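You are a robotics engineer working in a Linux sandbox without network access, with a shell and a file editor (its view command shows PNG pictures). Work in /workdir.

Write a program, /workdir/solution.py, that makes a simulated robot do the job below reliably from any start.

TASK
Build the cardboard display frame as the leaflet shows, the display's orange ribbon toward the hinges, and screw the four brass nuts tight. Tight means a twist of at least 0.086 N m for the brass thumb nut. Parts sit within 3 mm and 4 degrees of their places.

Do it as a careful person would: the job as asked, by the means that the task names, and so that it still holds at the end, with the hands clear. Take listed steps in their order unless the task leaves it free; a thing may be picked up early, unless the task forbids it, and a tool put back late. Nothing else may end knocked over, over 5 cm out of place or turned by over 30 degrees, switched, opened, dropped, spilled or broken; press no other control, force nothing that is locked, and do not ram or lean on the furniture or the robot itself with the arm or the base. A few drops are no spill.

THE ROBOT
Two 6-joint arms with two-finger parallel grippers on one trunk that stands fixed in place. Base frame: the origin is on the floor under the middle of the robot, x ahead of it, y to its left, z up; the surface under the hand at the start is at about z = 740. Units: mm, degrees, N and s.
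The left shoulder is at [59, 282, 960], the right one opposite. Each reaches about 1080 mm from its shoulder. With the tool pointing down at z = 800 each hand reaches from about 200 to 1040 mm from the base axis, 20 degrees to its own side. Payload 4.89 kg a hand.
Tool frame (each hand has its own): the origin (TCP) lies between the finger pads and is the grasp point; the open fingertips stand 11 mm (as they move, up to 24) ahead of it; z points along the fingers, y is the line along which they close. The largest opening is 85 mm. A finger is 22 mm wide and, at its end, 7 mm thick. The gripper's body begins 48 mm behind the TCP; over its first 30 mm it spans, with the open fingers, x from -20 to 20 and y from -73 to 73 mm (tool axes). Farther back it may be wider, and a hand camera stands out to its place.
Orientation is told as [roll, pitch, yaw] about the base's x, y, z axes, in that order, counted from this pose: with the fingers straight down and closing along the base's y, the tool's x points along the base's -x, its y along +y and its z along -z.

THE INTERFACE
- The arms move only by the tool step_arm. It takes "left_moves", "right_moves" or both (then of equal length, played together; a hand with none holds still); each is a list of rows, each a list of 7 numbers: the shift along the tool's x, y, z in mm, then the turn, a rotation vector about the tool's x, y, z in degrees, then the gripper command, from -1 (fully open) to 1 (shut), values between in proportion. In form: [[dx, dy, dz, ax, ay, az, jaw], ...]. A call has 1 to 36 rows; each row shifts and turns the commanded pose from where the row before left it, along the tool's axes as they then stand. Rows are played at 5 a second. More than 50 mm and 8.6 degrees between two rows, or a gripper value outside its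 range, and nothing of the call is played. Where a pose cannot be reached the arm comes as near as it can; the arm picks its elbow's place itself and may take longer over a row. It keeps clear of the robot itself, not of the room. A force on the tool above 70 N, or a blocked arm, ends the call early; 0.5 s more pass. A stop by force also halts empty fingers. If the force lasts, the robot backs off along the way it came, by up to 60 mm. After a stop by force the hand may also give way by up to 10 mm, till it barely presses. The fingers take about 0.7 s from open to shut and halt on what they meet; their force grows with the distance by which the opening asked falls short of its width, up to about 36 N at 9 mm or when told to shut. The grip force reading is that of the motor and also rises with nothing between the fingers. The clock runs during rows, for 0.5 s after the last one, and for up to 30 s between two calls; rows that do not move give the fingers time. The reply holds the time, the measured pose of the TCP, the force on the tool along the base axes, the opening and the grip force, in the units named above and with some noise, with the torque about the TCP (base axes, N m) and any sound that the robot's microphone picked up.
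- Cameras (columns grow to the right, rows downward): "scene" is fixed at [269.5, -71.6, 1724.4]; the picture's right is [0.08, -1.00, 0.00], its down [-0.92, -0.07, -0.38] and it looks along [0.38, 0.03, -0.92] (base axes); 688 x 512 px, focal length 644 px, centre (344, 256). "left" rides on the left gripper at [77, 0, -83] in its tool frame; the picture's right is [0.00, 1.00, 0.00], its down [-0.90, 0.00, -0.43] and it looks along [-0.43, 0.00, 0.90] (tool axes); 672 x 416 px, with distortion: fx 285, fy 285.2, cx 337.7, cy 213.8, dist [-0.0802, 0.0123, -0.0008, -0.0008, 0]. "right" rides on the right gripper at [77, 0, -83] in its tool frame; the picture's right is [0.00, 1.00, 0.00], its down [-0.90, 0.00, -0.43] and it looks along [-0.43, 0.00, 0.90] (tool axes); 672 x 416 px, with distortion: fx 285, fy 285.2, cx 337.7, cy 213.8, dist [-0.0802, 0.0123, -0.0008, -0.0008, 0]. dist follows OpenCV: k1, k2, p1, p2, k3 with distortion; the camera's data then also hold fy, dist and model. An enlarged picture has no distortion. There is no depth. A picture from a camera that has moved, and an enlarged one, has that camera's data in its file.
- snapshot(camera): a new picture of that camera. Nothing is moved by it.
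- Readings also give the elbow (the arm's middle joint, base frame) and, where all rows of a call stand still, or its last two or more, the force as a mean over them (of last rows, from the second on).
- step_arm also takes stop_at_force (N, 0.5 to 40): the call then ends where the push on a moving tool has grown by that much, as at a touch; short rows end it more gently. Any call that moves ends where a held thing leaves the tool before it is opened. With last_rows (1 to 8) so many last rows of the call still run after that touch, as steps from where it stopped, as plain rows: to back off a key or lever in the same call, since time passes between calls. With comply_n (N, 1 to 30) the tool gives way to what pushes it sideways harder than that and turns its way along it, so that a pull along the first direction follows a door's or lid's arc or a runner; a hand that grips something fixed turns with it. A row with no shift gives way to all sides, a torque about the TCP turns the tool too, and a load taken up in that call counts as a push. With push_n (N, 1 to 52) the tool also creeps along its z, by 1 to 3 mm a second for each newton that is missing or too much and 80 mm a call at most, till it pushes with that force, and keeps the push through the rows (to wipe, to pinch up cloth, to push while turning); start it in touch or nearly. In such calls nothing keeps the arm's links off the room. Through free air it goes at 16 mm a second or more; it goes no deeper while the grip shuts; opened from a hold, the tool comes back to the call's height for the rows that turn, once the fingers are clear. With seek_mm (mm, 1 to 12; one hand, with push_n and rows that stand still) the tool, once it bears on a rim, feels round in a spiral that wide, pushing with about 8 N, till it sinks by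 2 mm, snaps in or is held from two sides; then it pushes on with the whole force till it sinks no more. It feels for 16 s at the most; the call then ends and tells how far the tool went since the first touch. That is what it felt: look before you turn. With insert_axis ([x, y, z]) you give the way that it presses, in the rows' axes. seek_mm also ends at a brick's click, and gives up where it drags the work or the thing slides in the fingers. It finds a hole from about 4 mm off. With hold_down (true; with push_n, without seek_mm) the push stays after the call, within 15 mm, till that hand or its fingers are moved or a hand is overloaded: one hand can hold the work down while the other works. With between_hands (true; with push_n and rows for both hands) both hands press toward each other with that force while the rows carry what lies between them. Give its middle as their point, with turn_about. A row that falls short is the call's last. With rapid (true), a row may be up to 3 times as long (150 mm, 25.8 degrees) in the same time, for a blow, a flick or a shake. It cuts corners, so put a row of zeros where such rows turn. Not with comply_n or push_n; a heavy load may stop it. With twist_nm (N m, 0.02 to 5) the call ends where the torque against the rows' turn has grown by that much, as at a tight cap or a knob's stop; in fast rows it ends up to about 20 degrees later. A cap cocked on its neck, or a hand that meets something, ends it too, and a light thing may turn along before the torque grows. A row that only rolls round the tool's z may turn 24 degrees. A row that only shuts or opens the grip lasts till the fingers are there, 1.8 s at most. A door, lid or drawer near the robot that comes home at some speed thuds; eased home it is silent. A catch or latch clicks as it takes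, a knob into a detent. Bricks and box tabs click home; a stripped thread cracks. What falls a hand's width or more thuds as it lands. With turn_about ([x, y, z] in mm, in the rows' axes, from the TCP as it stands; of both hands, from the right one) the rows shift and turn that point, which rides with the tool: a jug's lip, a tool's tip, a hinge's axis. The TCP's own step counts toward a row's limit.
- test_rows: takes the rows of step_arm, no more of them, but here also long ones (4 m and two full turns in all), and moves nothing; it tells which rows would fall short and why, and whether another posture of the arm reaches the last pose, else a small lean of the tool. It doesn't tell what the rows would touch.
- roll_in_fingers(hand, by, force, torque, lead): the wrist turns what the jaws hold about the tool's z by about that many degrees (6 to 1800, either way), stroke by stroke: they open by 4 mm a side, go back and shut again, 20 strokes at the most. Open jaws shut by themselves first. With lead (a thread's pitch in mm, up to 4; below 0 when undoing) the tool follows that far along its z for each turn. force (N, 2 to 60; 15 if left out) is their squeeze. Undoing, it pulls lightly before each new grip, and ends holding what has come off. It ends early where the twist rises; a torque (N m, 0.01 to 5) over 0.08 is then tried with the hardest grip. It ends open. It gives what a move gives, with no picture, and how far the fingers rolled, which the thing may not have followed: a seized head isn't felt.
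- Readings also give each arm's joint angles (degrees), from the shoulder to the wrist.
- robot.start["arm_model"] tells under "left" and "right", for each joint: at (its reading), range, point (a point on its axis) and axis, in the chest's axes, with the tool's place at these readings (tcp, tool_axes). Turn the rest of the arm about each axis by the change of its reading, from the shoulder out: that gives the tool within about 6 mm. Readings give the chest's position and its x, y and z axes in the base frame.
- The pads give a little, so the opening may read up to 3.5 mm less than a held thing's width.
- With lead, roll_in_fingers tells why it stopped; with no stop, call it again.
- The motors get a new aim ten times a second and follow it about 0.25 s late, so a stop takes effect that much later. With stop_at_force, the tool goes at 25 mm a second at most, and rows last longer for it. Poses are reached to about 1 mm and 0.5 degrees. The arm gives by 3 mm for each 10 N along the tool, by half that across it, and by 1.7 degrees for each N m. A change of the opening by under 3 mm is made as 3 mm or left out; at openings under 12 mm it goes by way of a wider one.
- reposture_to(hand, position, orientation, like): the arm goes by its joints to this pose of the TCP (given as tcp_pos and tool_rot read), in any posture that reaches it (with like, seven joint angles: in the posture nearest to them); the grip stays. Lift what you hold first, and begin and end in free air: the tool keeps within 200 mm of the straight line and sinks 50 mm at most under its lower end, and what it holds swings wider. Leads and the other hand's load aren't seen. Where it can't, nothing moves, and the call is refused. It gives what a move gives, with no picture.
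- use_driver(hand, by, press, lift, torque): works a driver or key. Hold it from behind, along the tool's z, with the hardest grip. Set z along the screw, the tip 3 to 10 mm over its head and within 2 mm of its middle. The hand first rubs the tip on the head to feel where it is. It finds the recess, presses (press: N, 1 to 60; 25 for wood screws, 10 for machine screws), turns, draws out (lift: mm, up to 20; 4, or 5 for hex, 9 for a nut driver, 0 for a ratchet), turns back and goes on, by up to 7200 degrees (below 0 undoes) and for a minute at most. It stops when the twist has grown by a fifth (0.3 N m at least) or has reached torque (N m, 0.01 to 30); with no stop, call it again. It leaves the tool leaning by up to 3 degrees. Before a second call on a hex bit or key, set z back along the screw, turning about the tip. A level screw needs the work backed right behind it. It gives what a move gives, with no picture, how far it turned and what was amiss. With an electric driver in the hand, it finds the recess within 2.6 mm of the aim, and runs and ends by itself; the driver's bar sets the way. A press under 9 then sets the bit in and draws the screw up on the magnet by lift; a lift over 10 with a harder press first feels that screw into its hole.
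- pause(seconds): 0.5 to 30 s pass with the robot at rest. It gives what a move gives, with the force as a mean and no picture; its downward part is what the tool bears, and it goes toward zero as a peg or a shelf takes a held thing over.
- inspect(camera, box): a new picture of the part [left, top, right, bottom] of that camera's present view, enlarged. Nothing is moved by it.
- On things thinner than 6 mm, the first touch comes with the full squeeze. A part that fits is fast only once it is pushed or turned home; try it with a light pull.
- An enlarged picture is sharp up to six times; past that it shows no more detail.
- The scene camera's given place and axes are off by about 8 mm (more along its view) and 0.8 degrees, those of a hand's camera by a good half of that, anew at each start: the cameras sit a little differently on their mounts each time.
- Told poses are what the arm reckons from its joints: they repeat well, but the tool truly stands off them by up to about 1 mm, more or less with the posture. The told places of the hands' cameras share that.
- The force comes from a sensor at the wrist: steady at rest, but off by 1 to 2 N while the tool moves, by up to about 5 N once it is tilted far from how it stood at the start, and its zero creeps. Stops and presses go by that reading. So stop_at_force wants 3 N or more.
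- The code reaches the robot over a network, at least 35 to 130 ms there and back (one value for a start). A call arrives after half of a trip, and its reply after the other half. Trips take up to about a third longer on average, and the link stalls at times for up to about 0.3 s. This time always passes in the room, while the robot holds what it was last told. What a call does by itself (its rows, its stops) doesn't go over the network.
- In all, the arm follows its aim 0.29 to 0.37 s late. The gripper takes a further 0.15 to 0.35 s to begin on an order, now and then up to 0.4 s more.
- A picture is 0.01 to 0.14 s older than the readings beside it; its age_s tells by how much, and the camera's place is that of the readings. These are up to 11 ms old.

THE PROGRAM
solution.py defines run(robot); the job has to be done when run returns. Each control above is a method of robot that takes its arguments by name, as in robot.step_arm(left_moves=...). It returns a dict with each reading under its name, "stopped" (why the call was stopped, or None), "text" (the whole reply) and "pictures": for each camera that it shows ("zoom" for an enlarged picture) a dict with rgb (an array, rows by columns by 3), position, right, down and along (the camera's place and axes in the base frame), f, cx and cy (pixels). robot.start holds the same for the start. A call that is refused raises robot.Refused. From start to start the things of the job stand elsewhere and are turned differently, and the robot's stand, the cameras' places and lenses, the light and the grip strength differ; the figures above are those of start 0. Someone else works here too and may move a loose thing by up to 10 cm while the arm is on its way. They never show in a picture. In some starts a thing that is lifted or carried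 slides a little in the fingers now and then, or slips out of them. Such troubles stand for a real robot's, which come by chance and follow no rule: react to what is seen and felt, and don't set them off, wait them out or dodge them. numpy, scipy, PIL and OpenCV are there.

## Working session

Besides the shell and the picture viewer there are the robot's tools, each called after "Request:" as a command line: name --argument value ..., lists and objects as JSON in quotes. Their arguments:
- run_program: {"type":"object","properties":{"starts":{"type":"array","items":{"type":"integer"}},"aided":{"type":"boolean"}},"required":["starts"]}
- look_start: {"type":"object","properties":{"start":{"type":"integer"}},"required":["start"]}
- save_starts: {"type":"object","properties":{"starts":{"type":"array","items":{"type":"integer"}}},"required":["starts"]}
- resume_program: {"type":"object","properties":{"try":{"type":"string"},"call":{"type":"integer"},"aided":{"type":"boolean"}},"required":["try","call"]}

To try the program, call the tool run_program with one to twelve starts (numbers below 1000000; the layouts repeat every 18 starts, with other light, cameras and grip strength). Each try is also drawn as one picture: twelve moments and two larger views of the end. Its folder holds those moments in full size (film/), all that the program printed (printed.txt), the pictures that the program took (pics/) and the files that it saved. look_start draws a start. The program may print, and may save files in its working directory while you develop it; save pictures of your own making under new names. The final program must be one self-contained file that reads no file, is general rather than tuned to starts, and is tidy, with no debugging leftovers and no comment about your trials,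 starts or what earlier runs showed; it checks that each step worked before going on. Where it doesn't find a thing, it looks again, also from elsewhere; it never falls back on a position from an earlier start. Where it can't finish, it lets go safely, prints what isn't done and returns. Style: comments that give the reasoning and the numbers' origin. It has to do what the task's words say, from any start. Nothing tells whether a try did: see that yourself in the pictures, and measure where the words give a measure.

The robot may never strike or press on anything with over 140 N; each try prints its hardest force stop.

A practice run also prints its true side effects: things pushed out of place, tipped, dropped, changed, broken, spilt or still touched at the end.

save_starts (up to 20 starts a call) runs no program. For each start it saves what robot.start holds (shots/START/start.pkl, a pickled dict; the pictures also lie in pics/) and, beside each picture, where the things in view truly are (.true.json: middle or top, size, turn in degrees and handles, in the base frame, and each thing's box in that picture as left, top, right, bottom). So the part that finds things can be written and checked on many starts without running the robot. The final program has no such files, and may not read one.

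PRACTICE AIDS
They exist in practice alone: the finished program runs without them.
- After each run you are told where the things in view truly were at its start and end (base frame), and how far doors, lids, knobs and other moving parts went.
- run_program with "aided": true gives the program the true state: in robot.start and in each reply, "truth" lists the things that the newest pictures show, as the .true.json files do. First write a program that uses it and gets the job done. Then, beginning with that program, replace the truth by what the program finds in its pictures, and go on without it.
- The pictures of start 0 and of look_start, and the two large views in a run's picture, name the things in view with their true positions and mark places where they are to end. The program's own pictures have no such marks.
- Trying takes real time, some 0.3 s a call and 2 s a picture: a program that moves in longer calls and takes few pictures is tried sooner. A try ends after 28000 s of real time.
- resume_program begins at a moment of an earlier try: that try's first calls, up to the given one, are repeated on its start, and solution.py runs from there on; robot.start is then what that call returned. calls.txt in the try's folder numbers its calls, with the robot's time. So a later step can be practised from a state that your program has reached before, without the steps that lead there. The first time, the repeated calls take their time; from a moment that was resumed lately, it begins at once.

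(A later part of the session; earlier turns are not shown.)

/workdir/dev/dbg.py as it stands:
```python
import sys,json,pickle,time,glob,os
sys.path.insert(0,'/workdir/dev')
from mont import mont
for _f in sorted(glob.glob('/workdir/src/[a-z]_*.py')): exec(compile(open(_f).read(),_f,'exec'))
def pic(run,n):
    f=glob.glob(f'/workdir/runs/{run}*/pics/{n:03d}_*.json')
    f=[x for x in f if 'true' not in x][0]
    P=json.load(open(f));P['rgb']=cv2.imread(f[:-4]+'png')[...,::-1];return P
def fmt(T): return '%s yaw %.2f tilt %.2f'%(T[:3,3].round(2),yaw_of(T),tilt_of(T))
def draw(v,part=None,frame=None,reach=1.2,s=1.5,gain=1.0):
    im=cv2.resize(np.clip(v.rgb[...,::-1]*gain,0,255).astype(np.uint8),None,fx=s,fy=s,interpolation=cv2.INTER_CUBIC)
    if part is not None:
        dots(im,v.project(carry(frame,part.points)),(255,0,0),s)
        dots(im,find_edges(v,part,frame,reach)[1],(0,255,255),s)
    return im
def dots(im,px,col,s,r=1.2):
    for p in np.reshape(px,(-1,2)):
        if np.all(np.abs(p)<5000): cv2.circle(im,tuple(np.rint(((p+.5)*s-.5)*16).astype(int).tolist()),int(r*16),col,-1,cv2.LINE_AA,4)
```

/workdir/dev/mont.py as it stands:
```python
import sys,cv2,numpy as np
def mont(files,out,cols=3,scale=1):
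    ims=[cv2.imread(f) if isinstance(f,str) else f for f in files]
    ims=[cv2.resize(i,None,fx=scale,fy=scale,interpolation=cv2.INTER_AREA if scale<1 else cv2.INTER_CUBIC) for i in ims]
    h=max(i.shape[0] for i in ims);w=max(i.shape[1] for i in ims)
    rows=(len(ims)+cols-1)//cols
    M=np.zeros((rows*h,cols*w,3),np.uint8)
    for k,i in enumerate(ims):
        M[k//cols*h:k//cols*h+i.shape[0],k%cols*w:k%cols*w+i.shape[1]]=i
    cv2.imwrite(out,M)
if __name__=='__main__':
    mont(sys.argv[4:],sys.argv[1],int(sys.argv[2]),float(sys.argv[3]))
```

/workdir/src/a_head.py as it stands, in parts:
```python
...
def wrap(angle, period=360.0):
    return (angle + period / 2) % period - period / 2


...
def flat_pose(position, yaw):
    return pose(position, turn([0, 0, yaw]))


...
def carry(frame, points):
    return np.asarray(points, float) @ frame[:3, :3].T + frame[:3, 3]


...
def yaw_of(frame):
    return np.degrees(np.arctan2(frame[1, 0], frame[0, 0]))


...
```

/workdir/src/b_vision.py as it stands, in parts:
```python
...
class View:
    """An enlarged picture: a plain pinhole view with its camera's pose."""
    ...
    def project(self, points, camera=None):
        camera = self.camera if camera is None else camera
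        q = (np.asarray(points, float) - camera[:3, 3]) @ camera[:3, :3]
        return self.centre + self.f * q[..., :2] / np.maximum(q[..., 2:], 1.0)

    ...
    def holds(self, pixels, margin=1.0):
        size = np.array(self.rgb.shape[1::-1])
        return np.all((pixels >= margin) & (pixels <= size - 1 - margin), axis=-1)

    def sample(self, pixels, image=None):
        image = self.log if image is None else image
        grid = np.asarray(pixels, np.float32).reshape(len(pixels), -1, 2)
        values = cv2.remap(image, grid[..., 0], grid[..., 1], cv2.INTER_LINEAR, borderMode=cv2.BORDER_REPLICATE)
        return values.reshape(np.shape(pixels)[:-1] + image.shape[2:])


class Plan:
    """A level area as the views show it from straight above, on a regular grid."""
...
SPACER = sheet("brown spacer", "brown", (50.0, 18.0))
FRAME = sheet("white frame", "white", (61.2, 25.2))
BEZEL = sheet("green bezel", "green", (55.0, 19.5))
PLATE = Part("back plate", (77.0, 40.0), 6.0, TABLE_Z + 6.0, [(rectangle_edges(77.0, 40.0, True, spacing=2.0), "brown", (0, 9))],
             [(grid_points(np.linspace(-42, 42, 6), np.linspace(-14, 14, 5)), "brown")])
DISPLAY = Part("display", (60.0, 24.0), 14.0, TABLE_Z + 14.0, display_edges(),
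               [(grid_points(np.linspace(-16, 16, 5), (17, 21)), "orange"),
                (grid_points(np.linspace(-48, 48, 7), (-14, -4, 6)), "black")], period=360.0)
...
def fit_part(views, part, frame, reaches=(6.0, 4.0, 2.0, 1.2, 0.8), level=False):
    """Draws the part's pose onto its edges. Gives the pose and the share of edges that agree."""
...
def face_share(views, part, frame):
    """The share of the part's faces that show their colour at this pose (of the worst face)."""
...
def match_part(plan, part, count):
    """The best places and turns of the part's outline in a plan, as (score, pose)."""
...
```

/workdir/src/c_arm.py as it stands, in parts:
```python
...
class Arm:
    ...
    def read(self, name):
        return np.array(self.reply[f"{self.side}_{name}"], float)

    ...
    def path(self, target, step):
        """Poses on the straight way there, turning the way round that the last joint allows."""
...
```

```bash
cd /workdir; ls runs; ls runs/*start18 runs/*start18/pics | head -40; ls -ld --time-style=full-iso runs/*/film.png | tail -12
```

```text
002_start11
003_start7
004_start7
005_start4
006_start4
007_start4
008_start4
009_start4
010_start4
011_start4
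012_start4
013_start4
014_start18
014_start19
014_start20
014_start21
014_start23
014_start27
014_start28
014_start29
014_start30
014_start32
014_start33
014_start35
runs/014_start18:
calls.txt
film
film.png
log.json
pics
printed.txt
solution.py

runs/014_start18/pics:
000_left.json
000_left.png
000_right.json
000_right.png
000_scene.json
000_scene.png
003_scene.json
003_scene.png
004_zoom.json
004_zoom.png
005_zoom.json
005_zoom.png
006_zoom.json
006_zoom.png
007_zoom.json
007_zoom.png
008_zoom.json
008_zoom.png
009_zoom.json
009_zoom.png
010_zoom.json
010_zoom.png
011_zoom.json
011_zoom.png
012_zoom.json
012_zoom.png
014_zoom.json
014_zoom.png
017_zoom.json
017_zoom.png
-rw-r--r-- 1 agent agent 1536067 1970-01-01 00:00:00.000000000 +0000 runs/014_start18/film.png
-rw-r--r-- 1 agent agent 1597894 1970-01-01 00:00:00.000000000 +0000 runs/014_start19/film.png
-rw-r--r-- 1 agent agent 1466144 1970-01-01 00:00:00.000000000 +0000 runs/014_start20/film.png
-rw-r--r-- 1 agent agent 1606274 1970-01-01 00:00:00.000000000 +0000 runs/014_start21/film.png
-rw-r--r-- 1 agent agent 1628398 1970-01-01 00:00:00.000000000 +0000 runs/014_start23/film.png
-rw-r--r-- 1 agent agent 1693013 1970-01-01 00:00:00.000000000 +0000 runs/014_start27/film.png
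-rw-r--r-- 1 agent agent 1606440 1970-01-01 00:00:00.000000000 +0000 runs/014_start28/film.png
-rw-r--r-- 1 agent agent 1716810 1970-01-01 00:00:00.000000000 +0000 runs/014_start29/film.png
-rw-r--r-- 1 agent agent 1487872 1970-01-01 00:00:00.000000000 +0000 runs/014_start30/film.png
-rw-r--r-- 1 agent agent 1441181 1970-01-01 00:00:00.000000000 +0000 runs/014_start32/film.png
-rw-r--r-- 1 agent agent 1652204 1970-01-01 00:00:00.000000000 +0000 runs/014_start33/film.png
-rw-r--r-- 1 agent agent 1688295 1970-01-01 00:00:00.000000000 +0000 runs/014_start35/film.png
```

```bash
cd /workdir; cat >> dev/dbg.py <<'EOF'
def load(run):
    d=glob.glob(f'/workdir/runs/{run}')[0];J=json.load(open(d+'/log.json'))
    fs=sorted(f for f in glob.glob(d+'/pics/*.json') if 'true' not in f and not os.path.basename(f).startswith('000'))
    assert len(fs)==len(J['log']),(len(fs),len(J['log']))
    for e,f in zip(J['log'],fs):
        P=json.load(open(f));P['rgb']=cv2.imread(f[:-4]+'png')[...,::-1];e['pic']=P;e['file']=f
        if 'frame' in e: e['frame']=np.array(e['frame'])
    return J
DATA=[18,19,20,21,23,27,28,29,30,32,33,35]
EOF
cat > dev/t1.py <<'EOF'
exec(open('/workdir/dev/dbg.py').read())
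ims=[]
for n in DATA:
    J=load(f'014_start{n}')
    row=[]
    for e in J['log']:
        if e['kind']=='nut':
            v=View(e['pic']);c=v.project(e['frame'][:3,3]).astype(int)
            row.append(cv2.resize(cv2.getRectSubPix(np.ascontiguousarray(e['pic']['rgb'][...,::-1]),(250,250),(float(c[0]),float(c[1]))),(130,130),interpolation=cv2.INTER_AREA))
    ims+=row+[np.zeros((130,130,3),np.uint8)]*(12-len(row))
mont(ims,'view/a.png',12)
EOF
python dev/t1.py
```

```text
(no output)
```

View /workdir/view/a.png

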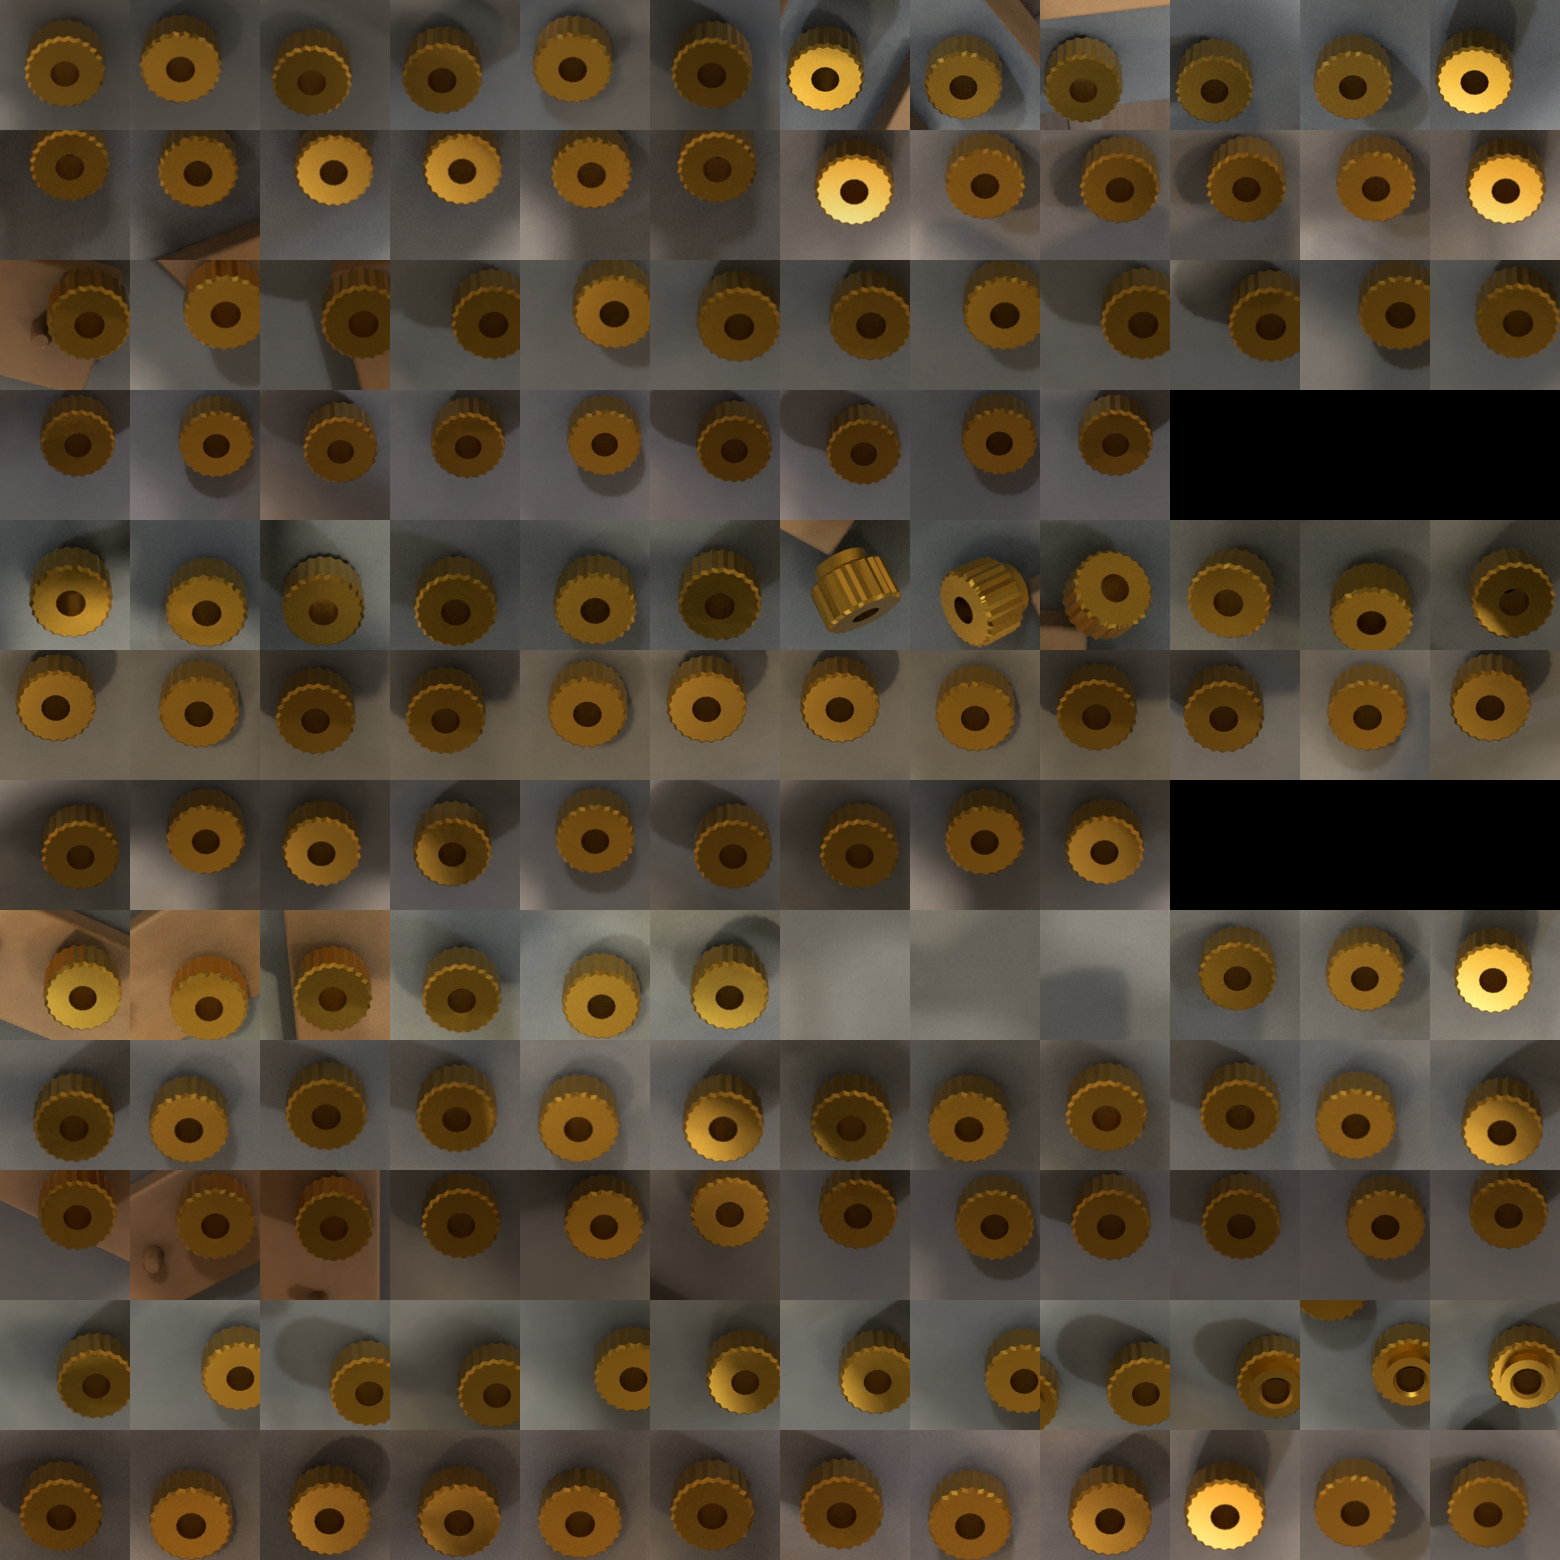

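```bash
cd /workdir; cat > dev/t2.py <<'EOF'
exec(open('/workdir/dev/dbg.py').read())
def brass(rgb):
    s=cv2.GaussianBlur(rgb,(0,0),1.0)+2
    return np.log(np.sqrt(s[...,0]*s[...,1])/s[...,2])
ims=[]
def add(e,crop=None):
    v=View(e['pic']);b=brass(v.rgb)
    m=cv2.applyColorMap(np.clip(b/2.0*255,0,255).astype(np.uint8),cv2.COLORMAP_TURBO)
    ims.extend([cv2.resize(x,(400,260),interpolation=cv2.INTER_AREA) for x in (np.ascontiguousarray(e['pic']['rgb'][...,::-1]),m)])
for n,ks in ((20,(0,1)),(29,(0,2)),(32,(1,2)),(23,(7,))):
    J=load(f'014_start{n}');E=[e for e in J['log'] if e['kind']=='nut']
    for k in ks: add(E[k])
J=load('014_start33');add([e for e in J['log'] if e['kind']=='nut'][11])
for n in (29,19):
    J=load(f'014_start{n}');E=[e for e in J['log'] if e['kind']=='high'];add(E[2]);add(E[7])
mont(ims,'view/a.png',4)
EOF
python dev/t2.py
```

```text
(no output)
```

View /workdir/view/a.png

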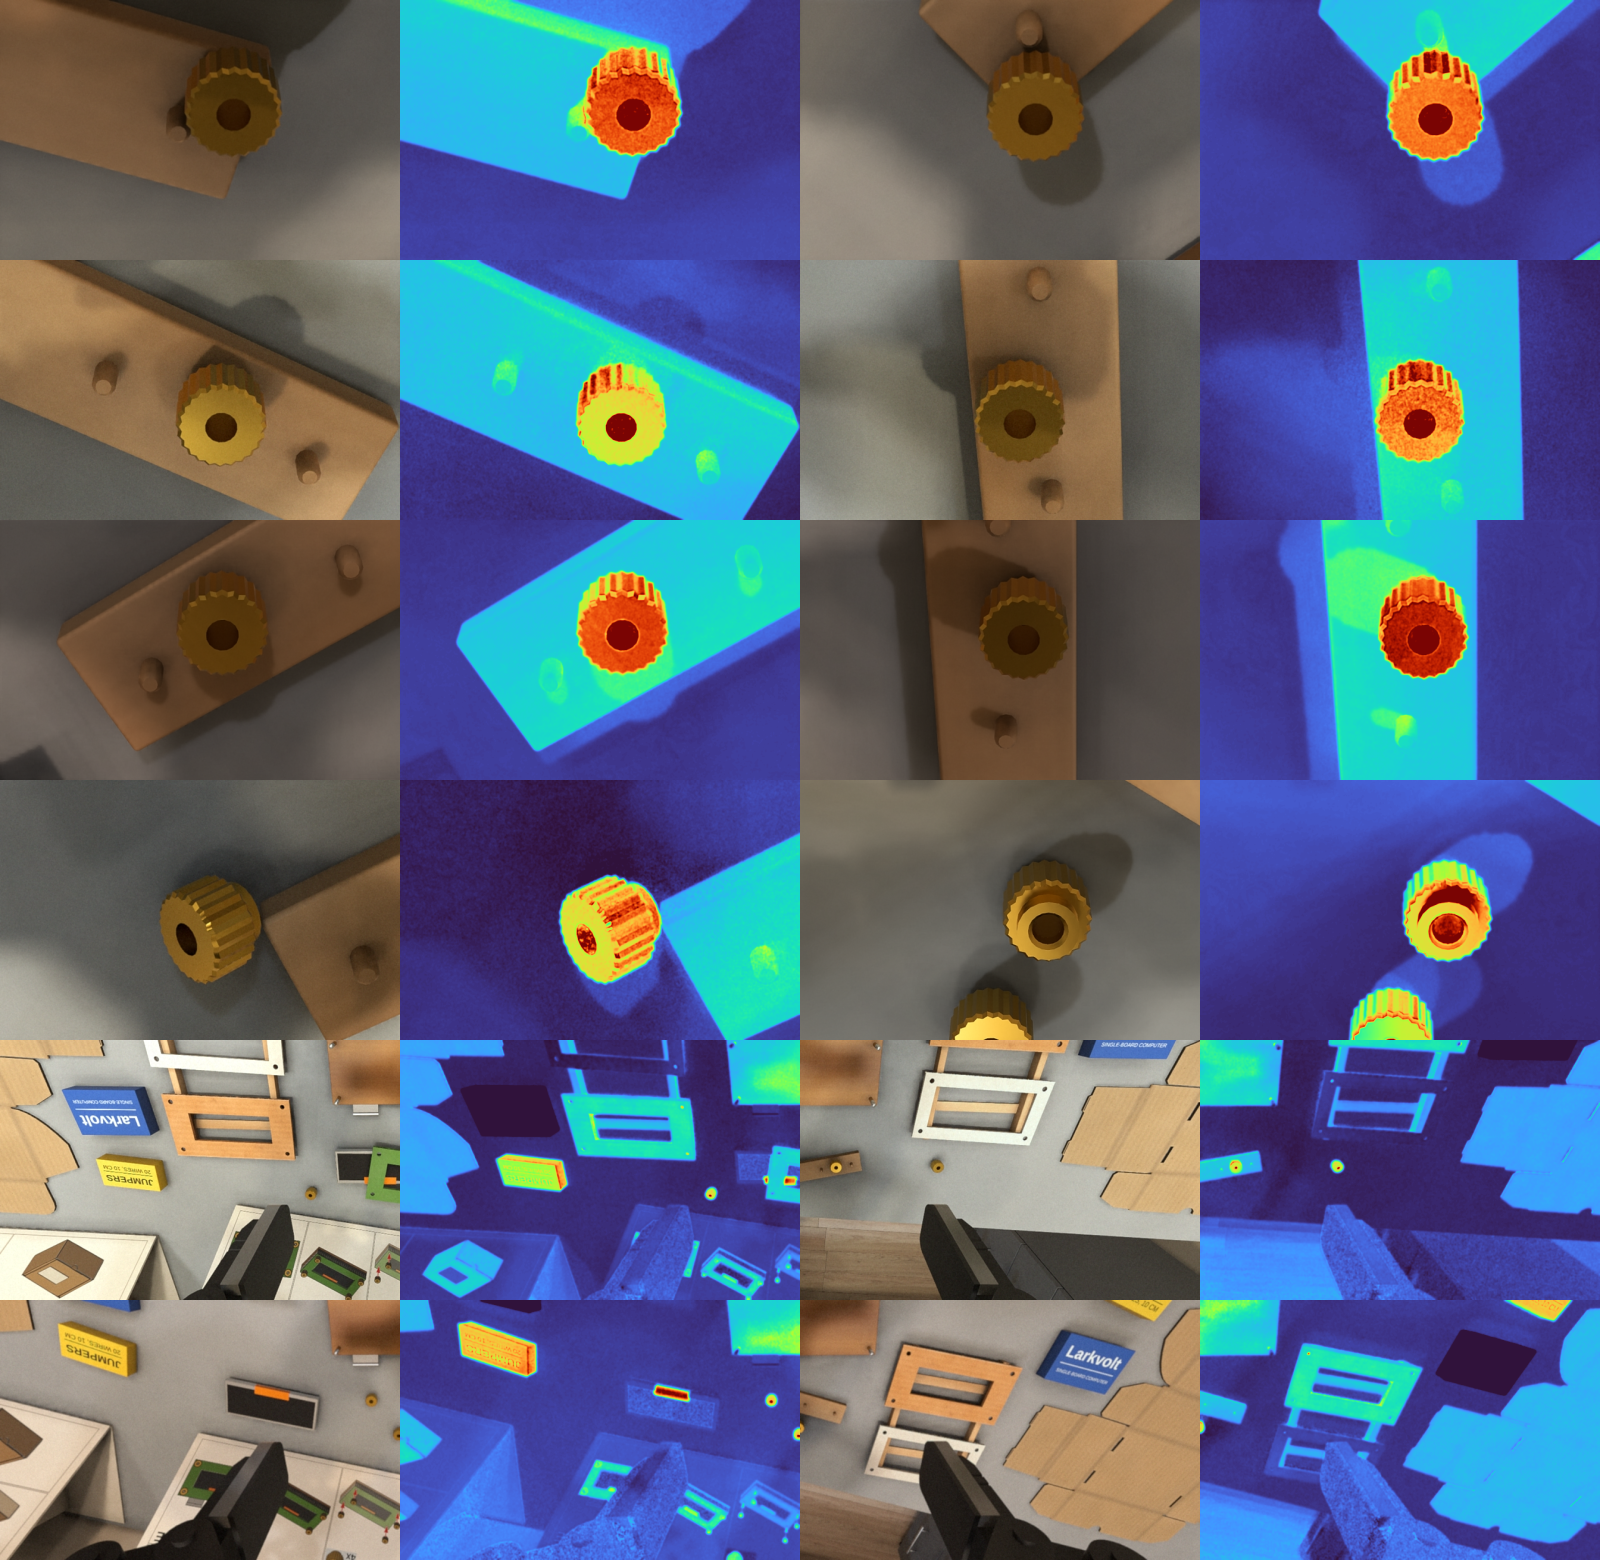

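```bash
cd /workdir; cat > dev/t3.py <<'EOF'
exec(open('/workdir/dev/dbg.py').read())
NAMES={'oak':PLATE,'bro':SPACER,'whi':FRAME,'gre':BEZEL,'dis':DISPLAY}
for n in DATA:
    J=load(f'014_start{n}');t0=time.time()
    V=[View(e['pic']) for e in J['log'] if e['kind']=='tile']
    plan=Plan(V,(250,-520),(1060,520),752,2.0)
    out=[]
    for k,part in NAMES.items():
        tr=[t for t in J['truth'] if t['name'][:3]==k]
        good=[];bad=[]
        for sc,g in match_part(plan,part,8):
            vs=[v for v in V if v.holds(v.project(carry(g,part.corners))).any()]
            f,q=fit_part(vs,part,g,(6,4,2,1.2));fs=face_share(vs,part,f)
            d=min(np.linalg.norm(f[:2,3]-t['centre'][:2]) for t in tr)
            dy=min(abs(wrap(yaw_of(f)-t['yaw'],part.period)) for t in tr)
            (good if d<45 and dy<6 else bad).append((q*fs,'%.2f/%.2f/%.2f/%d'%(sc,q,fs,d)))
        out.append(k+' '+' '.join(s for _,s in sorted(good)[::-1][:len(tr)])+' !'+(max(bad)[1] if bad else ''))
    print(n,'%.0fs'%(time.time()-t0),' | '.join(out))
ims=[]
for n in (18,19,20,23,28,33):
    e=[e for e in load(f'014_start{n}')['log'] if e['kind']=='oak'][0]
    v=View(e['pic']);f,q=fit_part([v],PLATE,match_part(Plan([v],e['frame'][:2,3]-130,e['frame'][:2,3]+130,746,1.5),PLATE,1)[0][1])
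    if abs(wrap(yaw_of(f)-yaw_of(e['frame'])))>90: f=f@flat_pose([0,0,0],180)
    x,y=np.meshgrid(np.arange(-90,90,.35),np.arange(70,-70,-.35))
    im=v.sample(v.project(carry(f,np.stack([x,y,0*x],-1))),v.rgb)[...,::-1].clip(0,255).astype(np.uint8).copy()
    for a in range(-80,81,20): cv2.line(im,(int((a+90)/.35),0),(int((a+90)/.35),14),(0,0,255))
    for a in range(-60,61,10): cv2.line(im,(0,int((70-a)/.35)),(14,int((70-a)/.35)),(0,0,255))
    ims.append(im)
mont(ims,'view/a.png',3)
EOF
python dev/t3.py
```

```text
18 3s oak 0.78/0.93/1.00/10 !0.83/0.96/0.40/231 | bro 0.81/1.00/1.00/15 0.81/0.99/1.00/12 !0.76/0.08/0.09/134 | whi 0.84/0.96/1.00/15 0.83/0.96/1.00/13 !0.47/0.33/0.50/76 | gre 0.78/1.00/1.00/14 !0.77/0.00/0.00/151 | dis 0.83/0.77/1.00/14 !0.66/0.41/0.00/410
19 3s oak 0.77/0.96/1.00/8 !0.80/1.00/0.40/187 | bro 0.80/0.90/1.00/9 0.81/0.88/1.00/14 !0.51/0.38/1.00/203 | whi 0.76/0.89/1.00/11 0.83/0.88/1.00/13 !0.48/0.13/0.00/108 | gre 0.80/0.92/1.00/10 !0.72/0.00/0.00/103 | dis 0.86/0.75/1.00/11 !0.63/0.49/0.00/325
20 3s oak 0.79/0.86/1.00/9 !0.83/0.99/0.40/203 | bro 0.84/1.00/1.00/14 0.80/0.98/1.00/15 !0.77/0.05/0.00/118 | whi 0.85/0.97/1.00/14 0.82/0.97/1.00/15 !0.49/0.33/0.50/78 | gre 0.80/0.98/1.00/14 !0.78/0.00/0.00/99 | dis 0.78/0.74/1.00/15 !0.66/0.50/0.00/235
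21 3s oak 0.77/0.97/1.00/4 !0.73/0.98/0.40/206 | bro 0.77/0.90/1.00/11 0.74/0.86/1.00/10 !0.51/0.42/1.00/201 | whi 0.79/0.83/1.00/11 0.78/0.82/1.00/10 !0.45/0.39/0.82/80 | gre 0.77/0.92/1.00/11 !0.74/0.00/0.00/94 | dis 0.88/0.80/1.00/14 !0.63/0.55/0.00/175
23 2s oak 0.78/0.96/1.00/19 !0.74/0.99/0.40/186 | bro 0.73/0.87/1.00/20 0.74/0.82/1.00/20 !0.51/0.40/1.00/195 | whi 0.71/0.83/1.00/19 0.75/0.80/1.00/19 !0.45/0.04/0.00/155 | gre 0.71/0.88/1.00/21 !0.65/0.00/0.00/352 | dis 0.83/0.79/1.00/22 !0.57/0.37/0.50/258
27 2s oak 0.79/0.96/1.00/8 !0.81/0.96/0.40/198 | bro 0.80/1.00/1.00/10 0.82/0.99/1.00/10 !0.53/0.43/1.00/181 | whi 0.85/0.86/1.00/10 0.84/0.84/1.00/9 !0.49/0.35/0.82/66 | gre 0.68/1.00/1.00/11 !0.77/0.00/0.00/161 | dis 0.69/0.53/1.00/11 !0.58/0.17/0.10/339
28 2s oak 0.80/0.96/1.00/0 !0.73/0.97/0.40/198 | bro 0.75/0.99/1.00/4 0.82/0.99/1.00/8 !0.52/0.41/1.00/194 | whi 0.77/1.00/1.00/4 0.82/0.91/1.00/9 !0.45/0.25/0.82/69 | gre 0.76/0.99/1.00/8 !0.68/0.00/0.00/221 | dis 0.74/0.73/1.00/8 !0.59/0.39/0.50/245
29 2s oak 0.78/0.98/1.00/8 !0.81/1.00/0.40/221 | bro 0.85/0.95/1.00/5 0.80/0.94/1.00/6 !0.77/0.06/0.00/113 | whi 0.81/0.88/1.00/6 0.85/0.79/1.00/6 !0.49/0.43/0.82/66 | gre 0.79/0.95/1.00/7 !0.77/0.00/0.00/182 | dis  !0.62/0.41/0.00/241
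30 2s oak 0.80/0.91/1.00/17 !0.82/0.98/0.37/217 | bro 0.81/0.99/1.00/12 0.80/0.99/1.00/12 !0.54/0.04/0.05/214 | whi 0.83/0.97/1.00/12 0.84/0.91/1.00/12 !0.48/0.28/0.82/81 | gre 0.75/0.98/1.00/11 !0.78/0.00/0.00/134 | dis 0.75/0.68/1.00/11 !0.53/0.51/0.33/338
32 3s oak 0.78/0.95/1.00/10 !0.82/0.92/0.40/200 | bro 0.80/0.98/1.00/19 0.81/0.97/1.00/14 !0.78/0.00/0.00/229 | whi 0.75/1.00/1.00/19 0.78/1.00/1.00/15 !0.50/0.43/0.82/53 | gre 0.79/0.98/1.00/15 !0.69/0.00/0.00/95 | dis 0.76/0.68/1.00/19 !0.63/0.44/0.00/189
33 3s oak 0.78/0.95/1.00/3 !0.77/0.92/0.40/190 | bro 0.78/1.00/1.00/7 0.82/0.99/1.00/3 !0.52/0.42/1.00/187 | whi 0.79/0.96/1.00/8 0.80/0.84/1.00/1 !0.48/0.05/0.00/112 | gre 0.68/0.94/1.00/3 !0.70/0.00/0.00/197 | dis 0.69/0.63/1.00/13 !0.62/0.49/0.00/254
35 3s oak 0.79/0.95/1.00/5 !0.77/0.92/0.40/200 | bro 0.78/1.00/1.00/2 0.78/1.00/1.00/3 !0.53/0.38/1.00/205 | whi 0.81/0.99/1.00/2 0.77/0.93/1.00/3 !0.49/0.42/0.82/65 | gre 0.76/1.00/1.00/2 !0.72/0.00/0.00/105 | dis 0.84/0.70/1.00/3 !0.64/0.47/0.00/179
```

View /workdir/view/a.png

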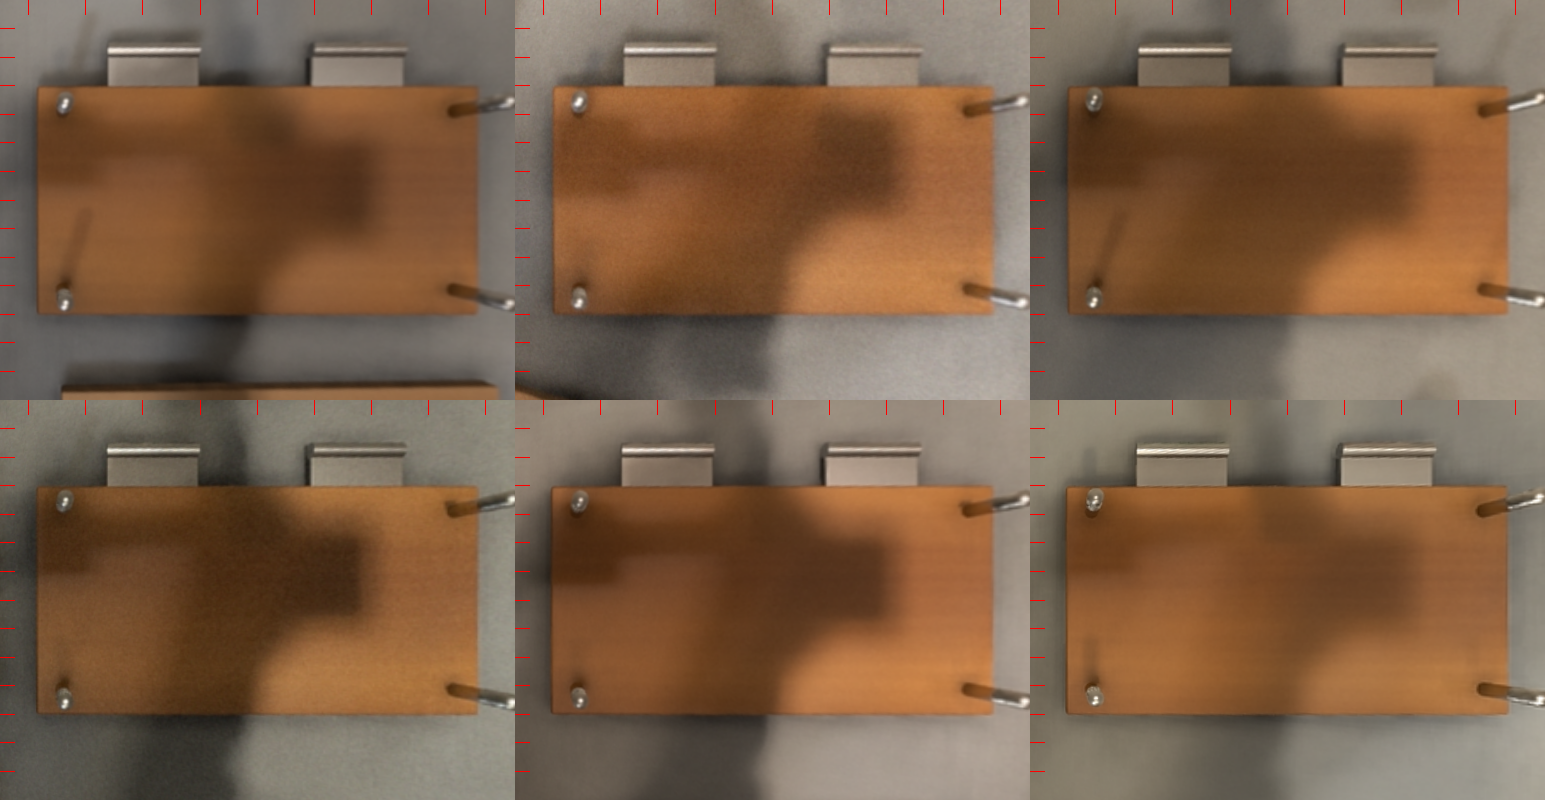

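```bash
cd /workdir; ls -la . src dev runs view | head -150; wc -l src/*.py dev/*.py
```

```text
.:
total 68
drwxr-xr-x  9 agent agent  4096 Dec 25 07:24 .
drwxr-xr-x 22 root  root   4096 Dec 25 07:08 ..
drwxr-xr-x  2 agent agent  4096 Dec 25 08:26 dev
drwxr-xr-x  2 agent agent  4096 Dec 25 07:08 pics
drwxr-xr-x 26 agent agent  4096 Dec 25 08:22 runs
drwxr-xr-x 20 agent agent  4096 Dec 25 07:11 shots
-rw-r--r--  1 agent agent 31131 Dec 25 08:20 solution.py
drwxr-xr-x  2 agent agent  4096 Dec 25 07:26 src
drwxr-xr-x  3 agent agent  4096 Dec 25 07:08 start0
drwxr-xr-x  2 agent agent  4096 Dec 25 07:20 view

dev:
total 104
drwxr-xr-x 2 agent agent 4096 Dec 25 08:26 .
drwxr-xr-x 9 agent agent 4096 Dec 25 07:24 ..
-rw-r--r-- 1 agent agent 2608 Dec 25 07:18 ba1.py
-rw-r--r-- 1 agent agent 1035 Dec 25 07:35 common.py
-rw-r--r-- 1 agent agent 1525 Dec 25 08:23 dbg.py
-rw-r--r-- 1 agent agent 1169 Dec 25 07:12 e1.py
-rw-r--r-- 1 agent agent 3093 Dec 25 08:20 e10.py
-rw-r--r-- 1 agent agent 2088 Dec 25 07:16 e2.py
-rw-r--r-- 1 agent agent 5082 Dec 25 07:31 e3.py
-rw-r--r-- 1 agent agent  860 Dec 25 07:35 e4.py
-rw-r--r-- 1 agent agent  900 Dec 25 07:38 e5.py
-rw-r--r-- 1 agent agent 1764 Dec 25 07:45 e6.py
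-rw-r--r-- 1 agent agent 2325 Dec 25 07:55 e7.py
-rw-r--r-- 1 agent agent 1361 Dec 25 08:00 e8.py
-rw-r--r-- 1 agent agent  606 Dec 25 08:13 e9.py
-rw-r--r-- 1 agent agent 1058 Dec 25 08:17 lay.py
-rw-r--r-- 1 agent agent  645 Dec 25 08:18 lf.py
-rw-r--r-- 1 agent agent 2409 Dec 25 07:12 lib0.py
-rw-r--r-- 1 agent agent 1970 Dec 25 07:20 meas.py
-rw-r--r-- 1 agent agent  744 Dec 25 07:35 mkres.py
-rw-r--r-- 1 agent agent  616 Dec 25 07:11 mont.py
-rw-r--r-- 1 agent agent  489 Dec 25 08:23 t1.py
-rw-r--r-- 1 agent agent  801 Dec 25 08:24 t2.py
-rw-r--r-- 1 agent agent 1732 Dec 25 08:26 t3.py
-rw-r--r-- 1 agent agent  975 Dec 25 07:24 t_scene.py

runs:
total 104
drwxr-xr-x 26 agent agent 4096 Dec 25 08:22 .
drwxr-xr-x  9 agent agent 4096 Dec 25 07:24 ..
drwxr-xr-x  3 agent agent 4096 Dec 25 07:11 002_start11
drwxr-xr-x  4 agent agent 4096 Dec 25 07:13 003_start7
drwxr-xr-x  4 agent agent 4096 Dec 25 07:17 004_start7
drwxr-xr-x  4 agent agent 4096 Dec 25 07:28 005_start4
drwxr-xr-x  4 agent agent 4096 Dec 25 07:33 006_start4
drwxr-xr-x  4 agent agent 4096 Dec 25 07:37 007_start4
drwxr-xr-x  4 agent agent 4096 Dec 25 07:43 008_start4
drwxr-xr-x  4 agent agent 4096 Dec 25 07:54 009_start4
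drwxr-xr-x  4 agent agent 4096 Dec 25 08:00 010_start4
drwxr-xr-x  4 agent agent 4096 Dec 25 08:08 011_start4
drwxr-xr-x  4 agent agent 4096 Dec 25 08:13 012_start4
drwxr-xr-x  4 agent agent 4096 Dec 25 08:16 013_start4
drwxr-xr-x  4 agent agent 4096 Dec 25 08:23 014_start18
drwxr-xr-x  4 agent agent 4096 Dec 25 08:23 014_start19
drwxr-xr-x  4 agent agent 4096 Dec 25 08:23 014_start20
drwxr-xr-x  4 agent agent 4096 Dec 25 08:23 014_start21
drwxr-xr-x  4 agent agent 4096 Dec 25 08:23 014_start23
drwxr-xr-x  4 agent agent 4096 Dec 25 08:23 014_start27
drwxr-xr-x  4 agent agent 4096 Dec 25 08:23 014_start28
drwxr-xr-x  4 agent agent 4096 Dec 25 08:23 014_start29
drwxr-xr-x  4 agent agent 4096 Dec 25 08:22 014_start30
drwxr-xr-x  4 agent agent 4096 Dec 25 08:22 014_start32
drwxr-xr-x  4 agent agent 4096 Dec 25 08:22 014_start33
drwxr-xr-x  4 agent agent 4096 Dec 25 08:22 014_start35

src:
total 36
drwxr-xr-x 2 agent agent  4096 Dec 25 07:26 .
drwxr-xr-x 9 agent agent  4096 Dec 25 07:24 ..
-rw-r--r-- 1 agent agent  2162 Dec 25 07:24 a_head.py
-rw-r--r-- 1 agent agent 14324 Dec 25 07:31 b_vision.py
-rw-r--r-- 1 agent agent  7565 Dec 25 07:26 c_arm.py

view:
total 12720
drwxr-xr-x 2 agent agent    4096 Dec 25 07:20 .
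drwxr-xr-x 9 agent agent    4096 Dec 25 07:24 ..
-rw-r--r-- 1 agent agent 1126931 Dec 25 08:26 a.png
-rw-r--r-- 1 agent agent 3448899 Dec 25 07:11 b.png
-rw-r--r-- 1 agent agent 3486373 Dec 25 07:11 c.png
-rw-r--r-- 1 agent agent  618187 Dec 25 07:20 o_brown_z.png
-rw-r--r-- 1 agent agent  644564 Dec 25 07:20 o_cal09.png
-rw-r--r-- 1 agent agent  623408 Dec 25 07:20 o_display_z.png
-rw-r--r-- 1 agent agent  610987 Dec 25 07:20 o_green_z.png
-rw-r--r-- 1 agent agent  588468 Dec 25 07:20 o_pegs_z.png
-rw-r--r-- 1 agent agent  689067 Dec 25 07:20 o_plate_side.png
-rw-r--r-- 1 agent agent  630015 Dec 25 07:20 o_plate_side_z.png
-rw-r--r-- 1 agent agent  520861 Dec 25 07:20 o_white_z.png
   88 src/a_head.py
  284 src/b_vision.py
  150 src/c_arm.py
   52 dev/ba1.py
   18 dev/common.py
   27 dev/dbg.py
   30 dev/e1.py
   49 dev/e10.py
   38 dev/e2.py
   94 dev/e3.py
   15 dev/e4.py
   16 dev/e5.py
   36 dev/e6.py
   42 dev/e7.py
   26 dev/e8.py
   12 dev/e9.py
   17 dev/lay.py
   13 dev/lf.py
   41 dev/lib0.py
   29 dev/meas.py
   13 dev/mkres.py
   12 dev/mont.py
   11 dev/t1.py
   16 dev/t2.py
   29 dev/t3.py
   20 dev/t_scene.py
 1178 total
```

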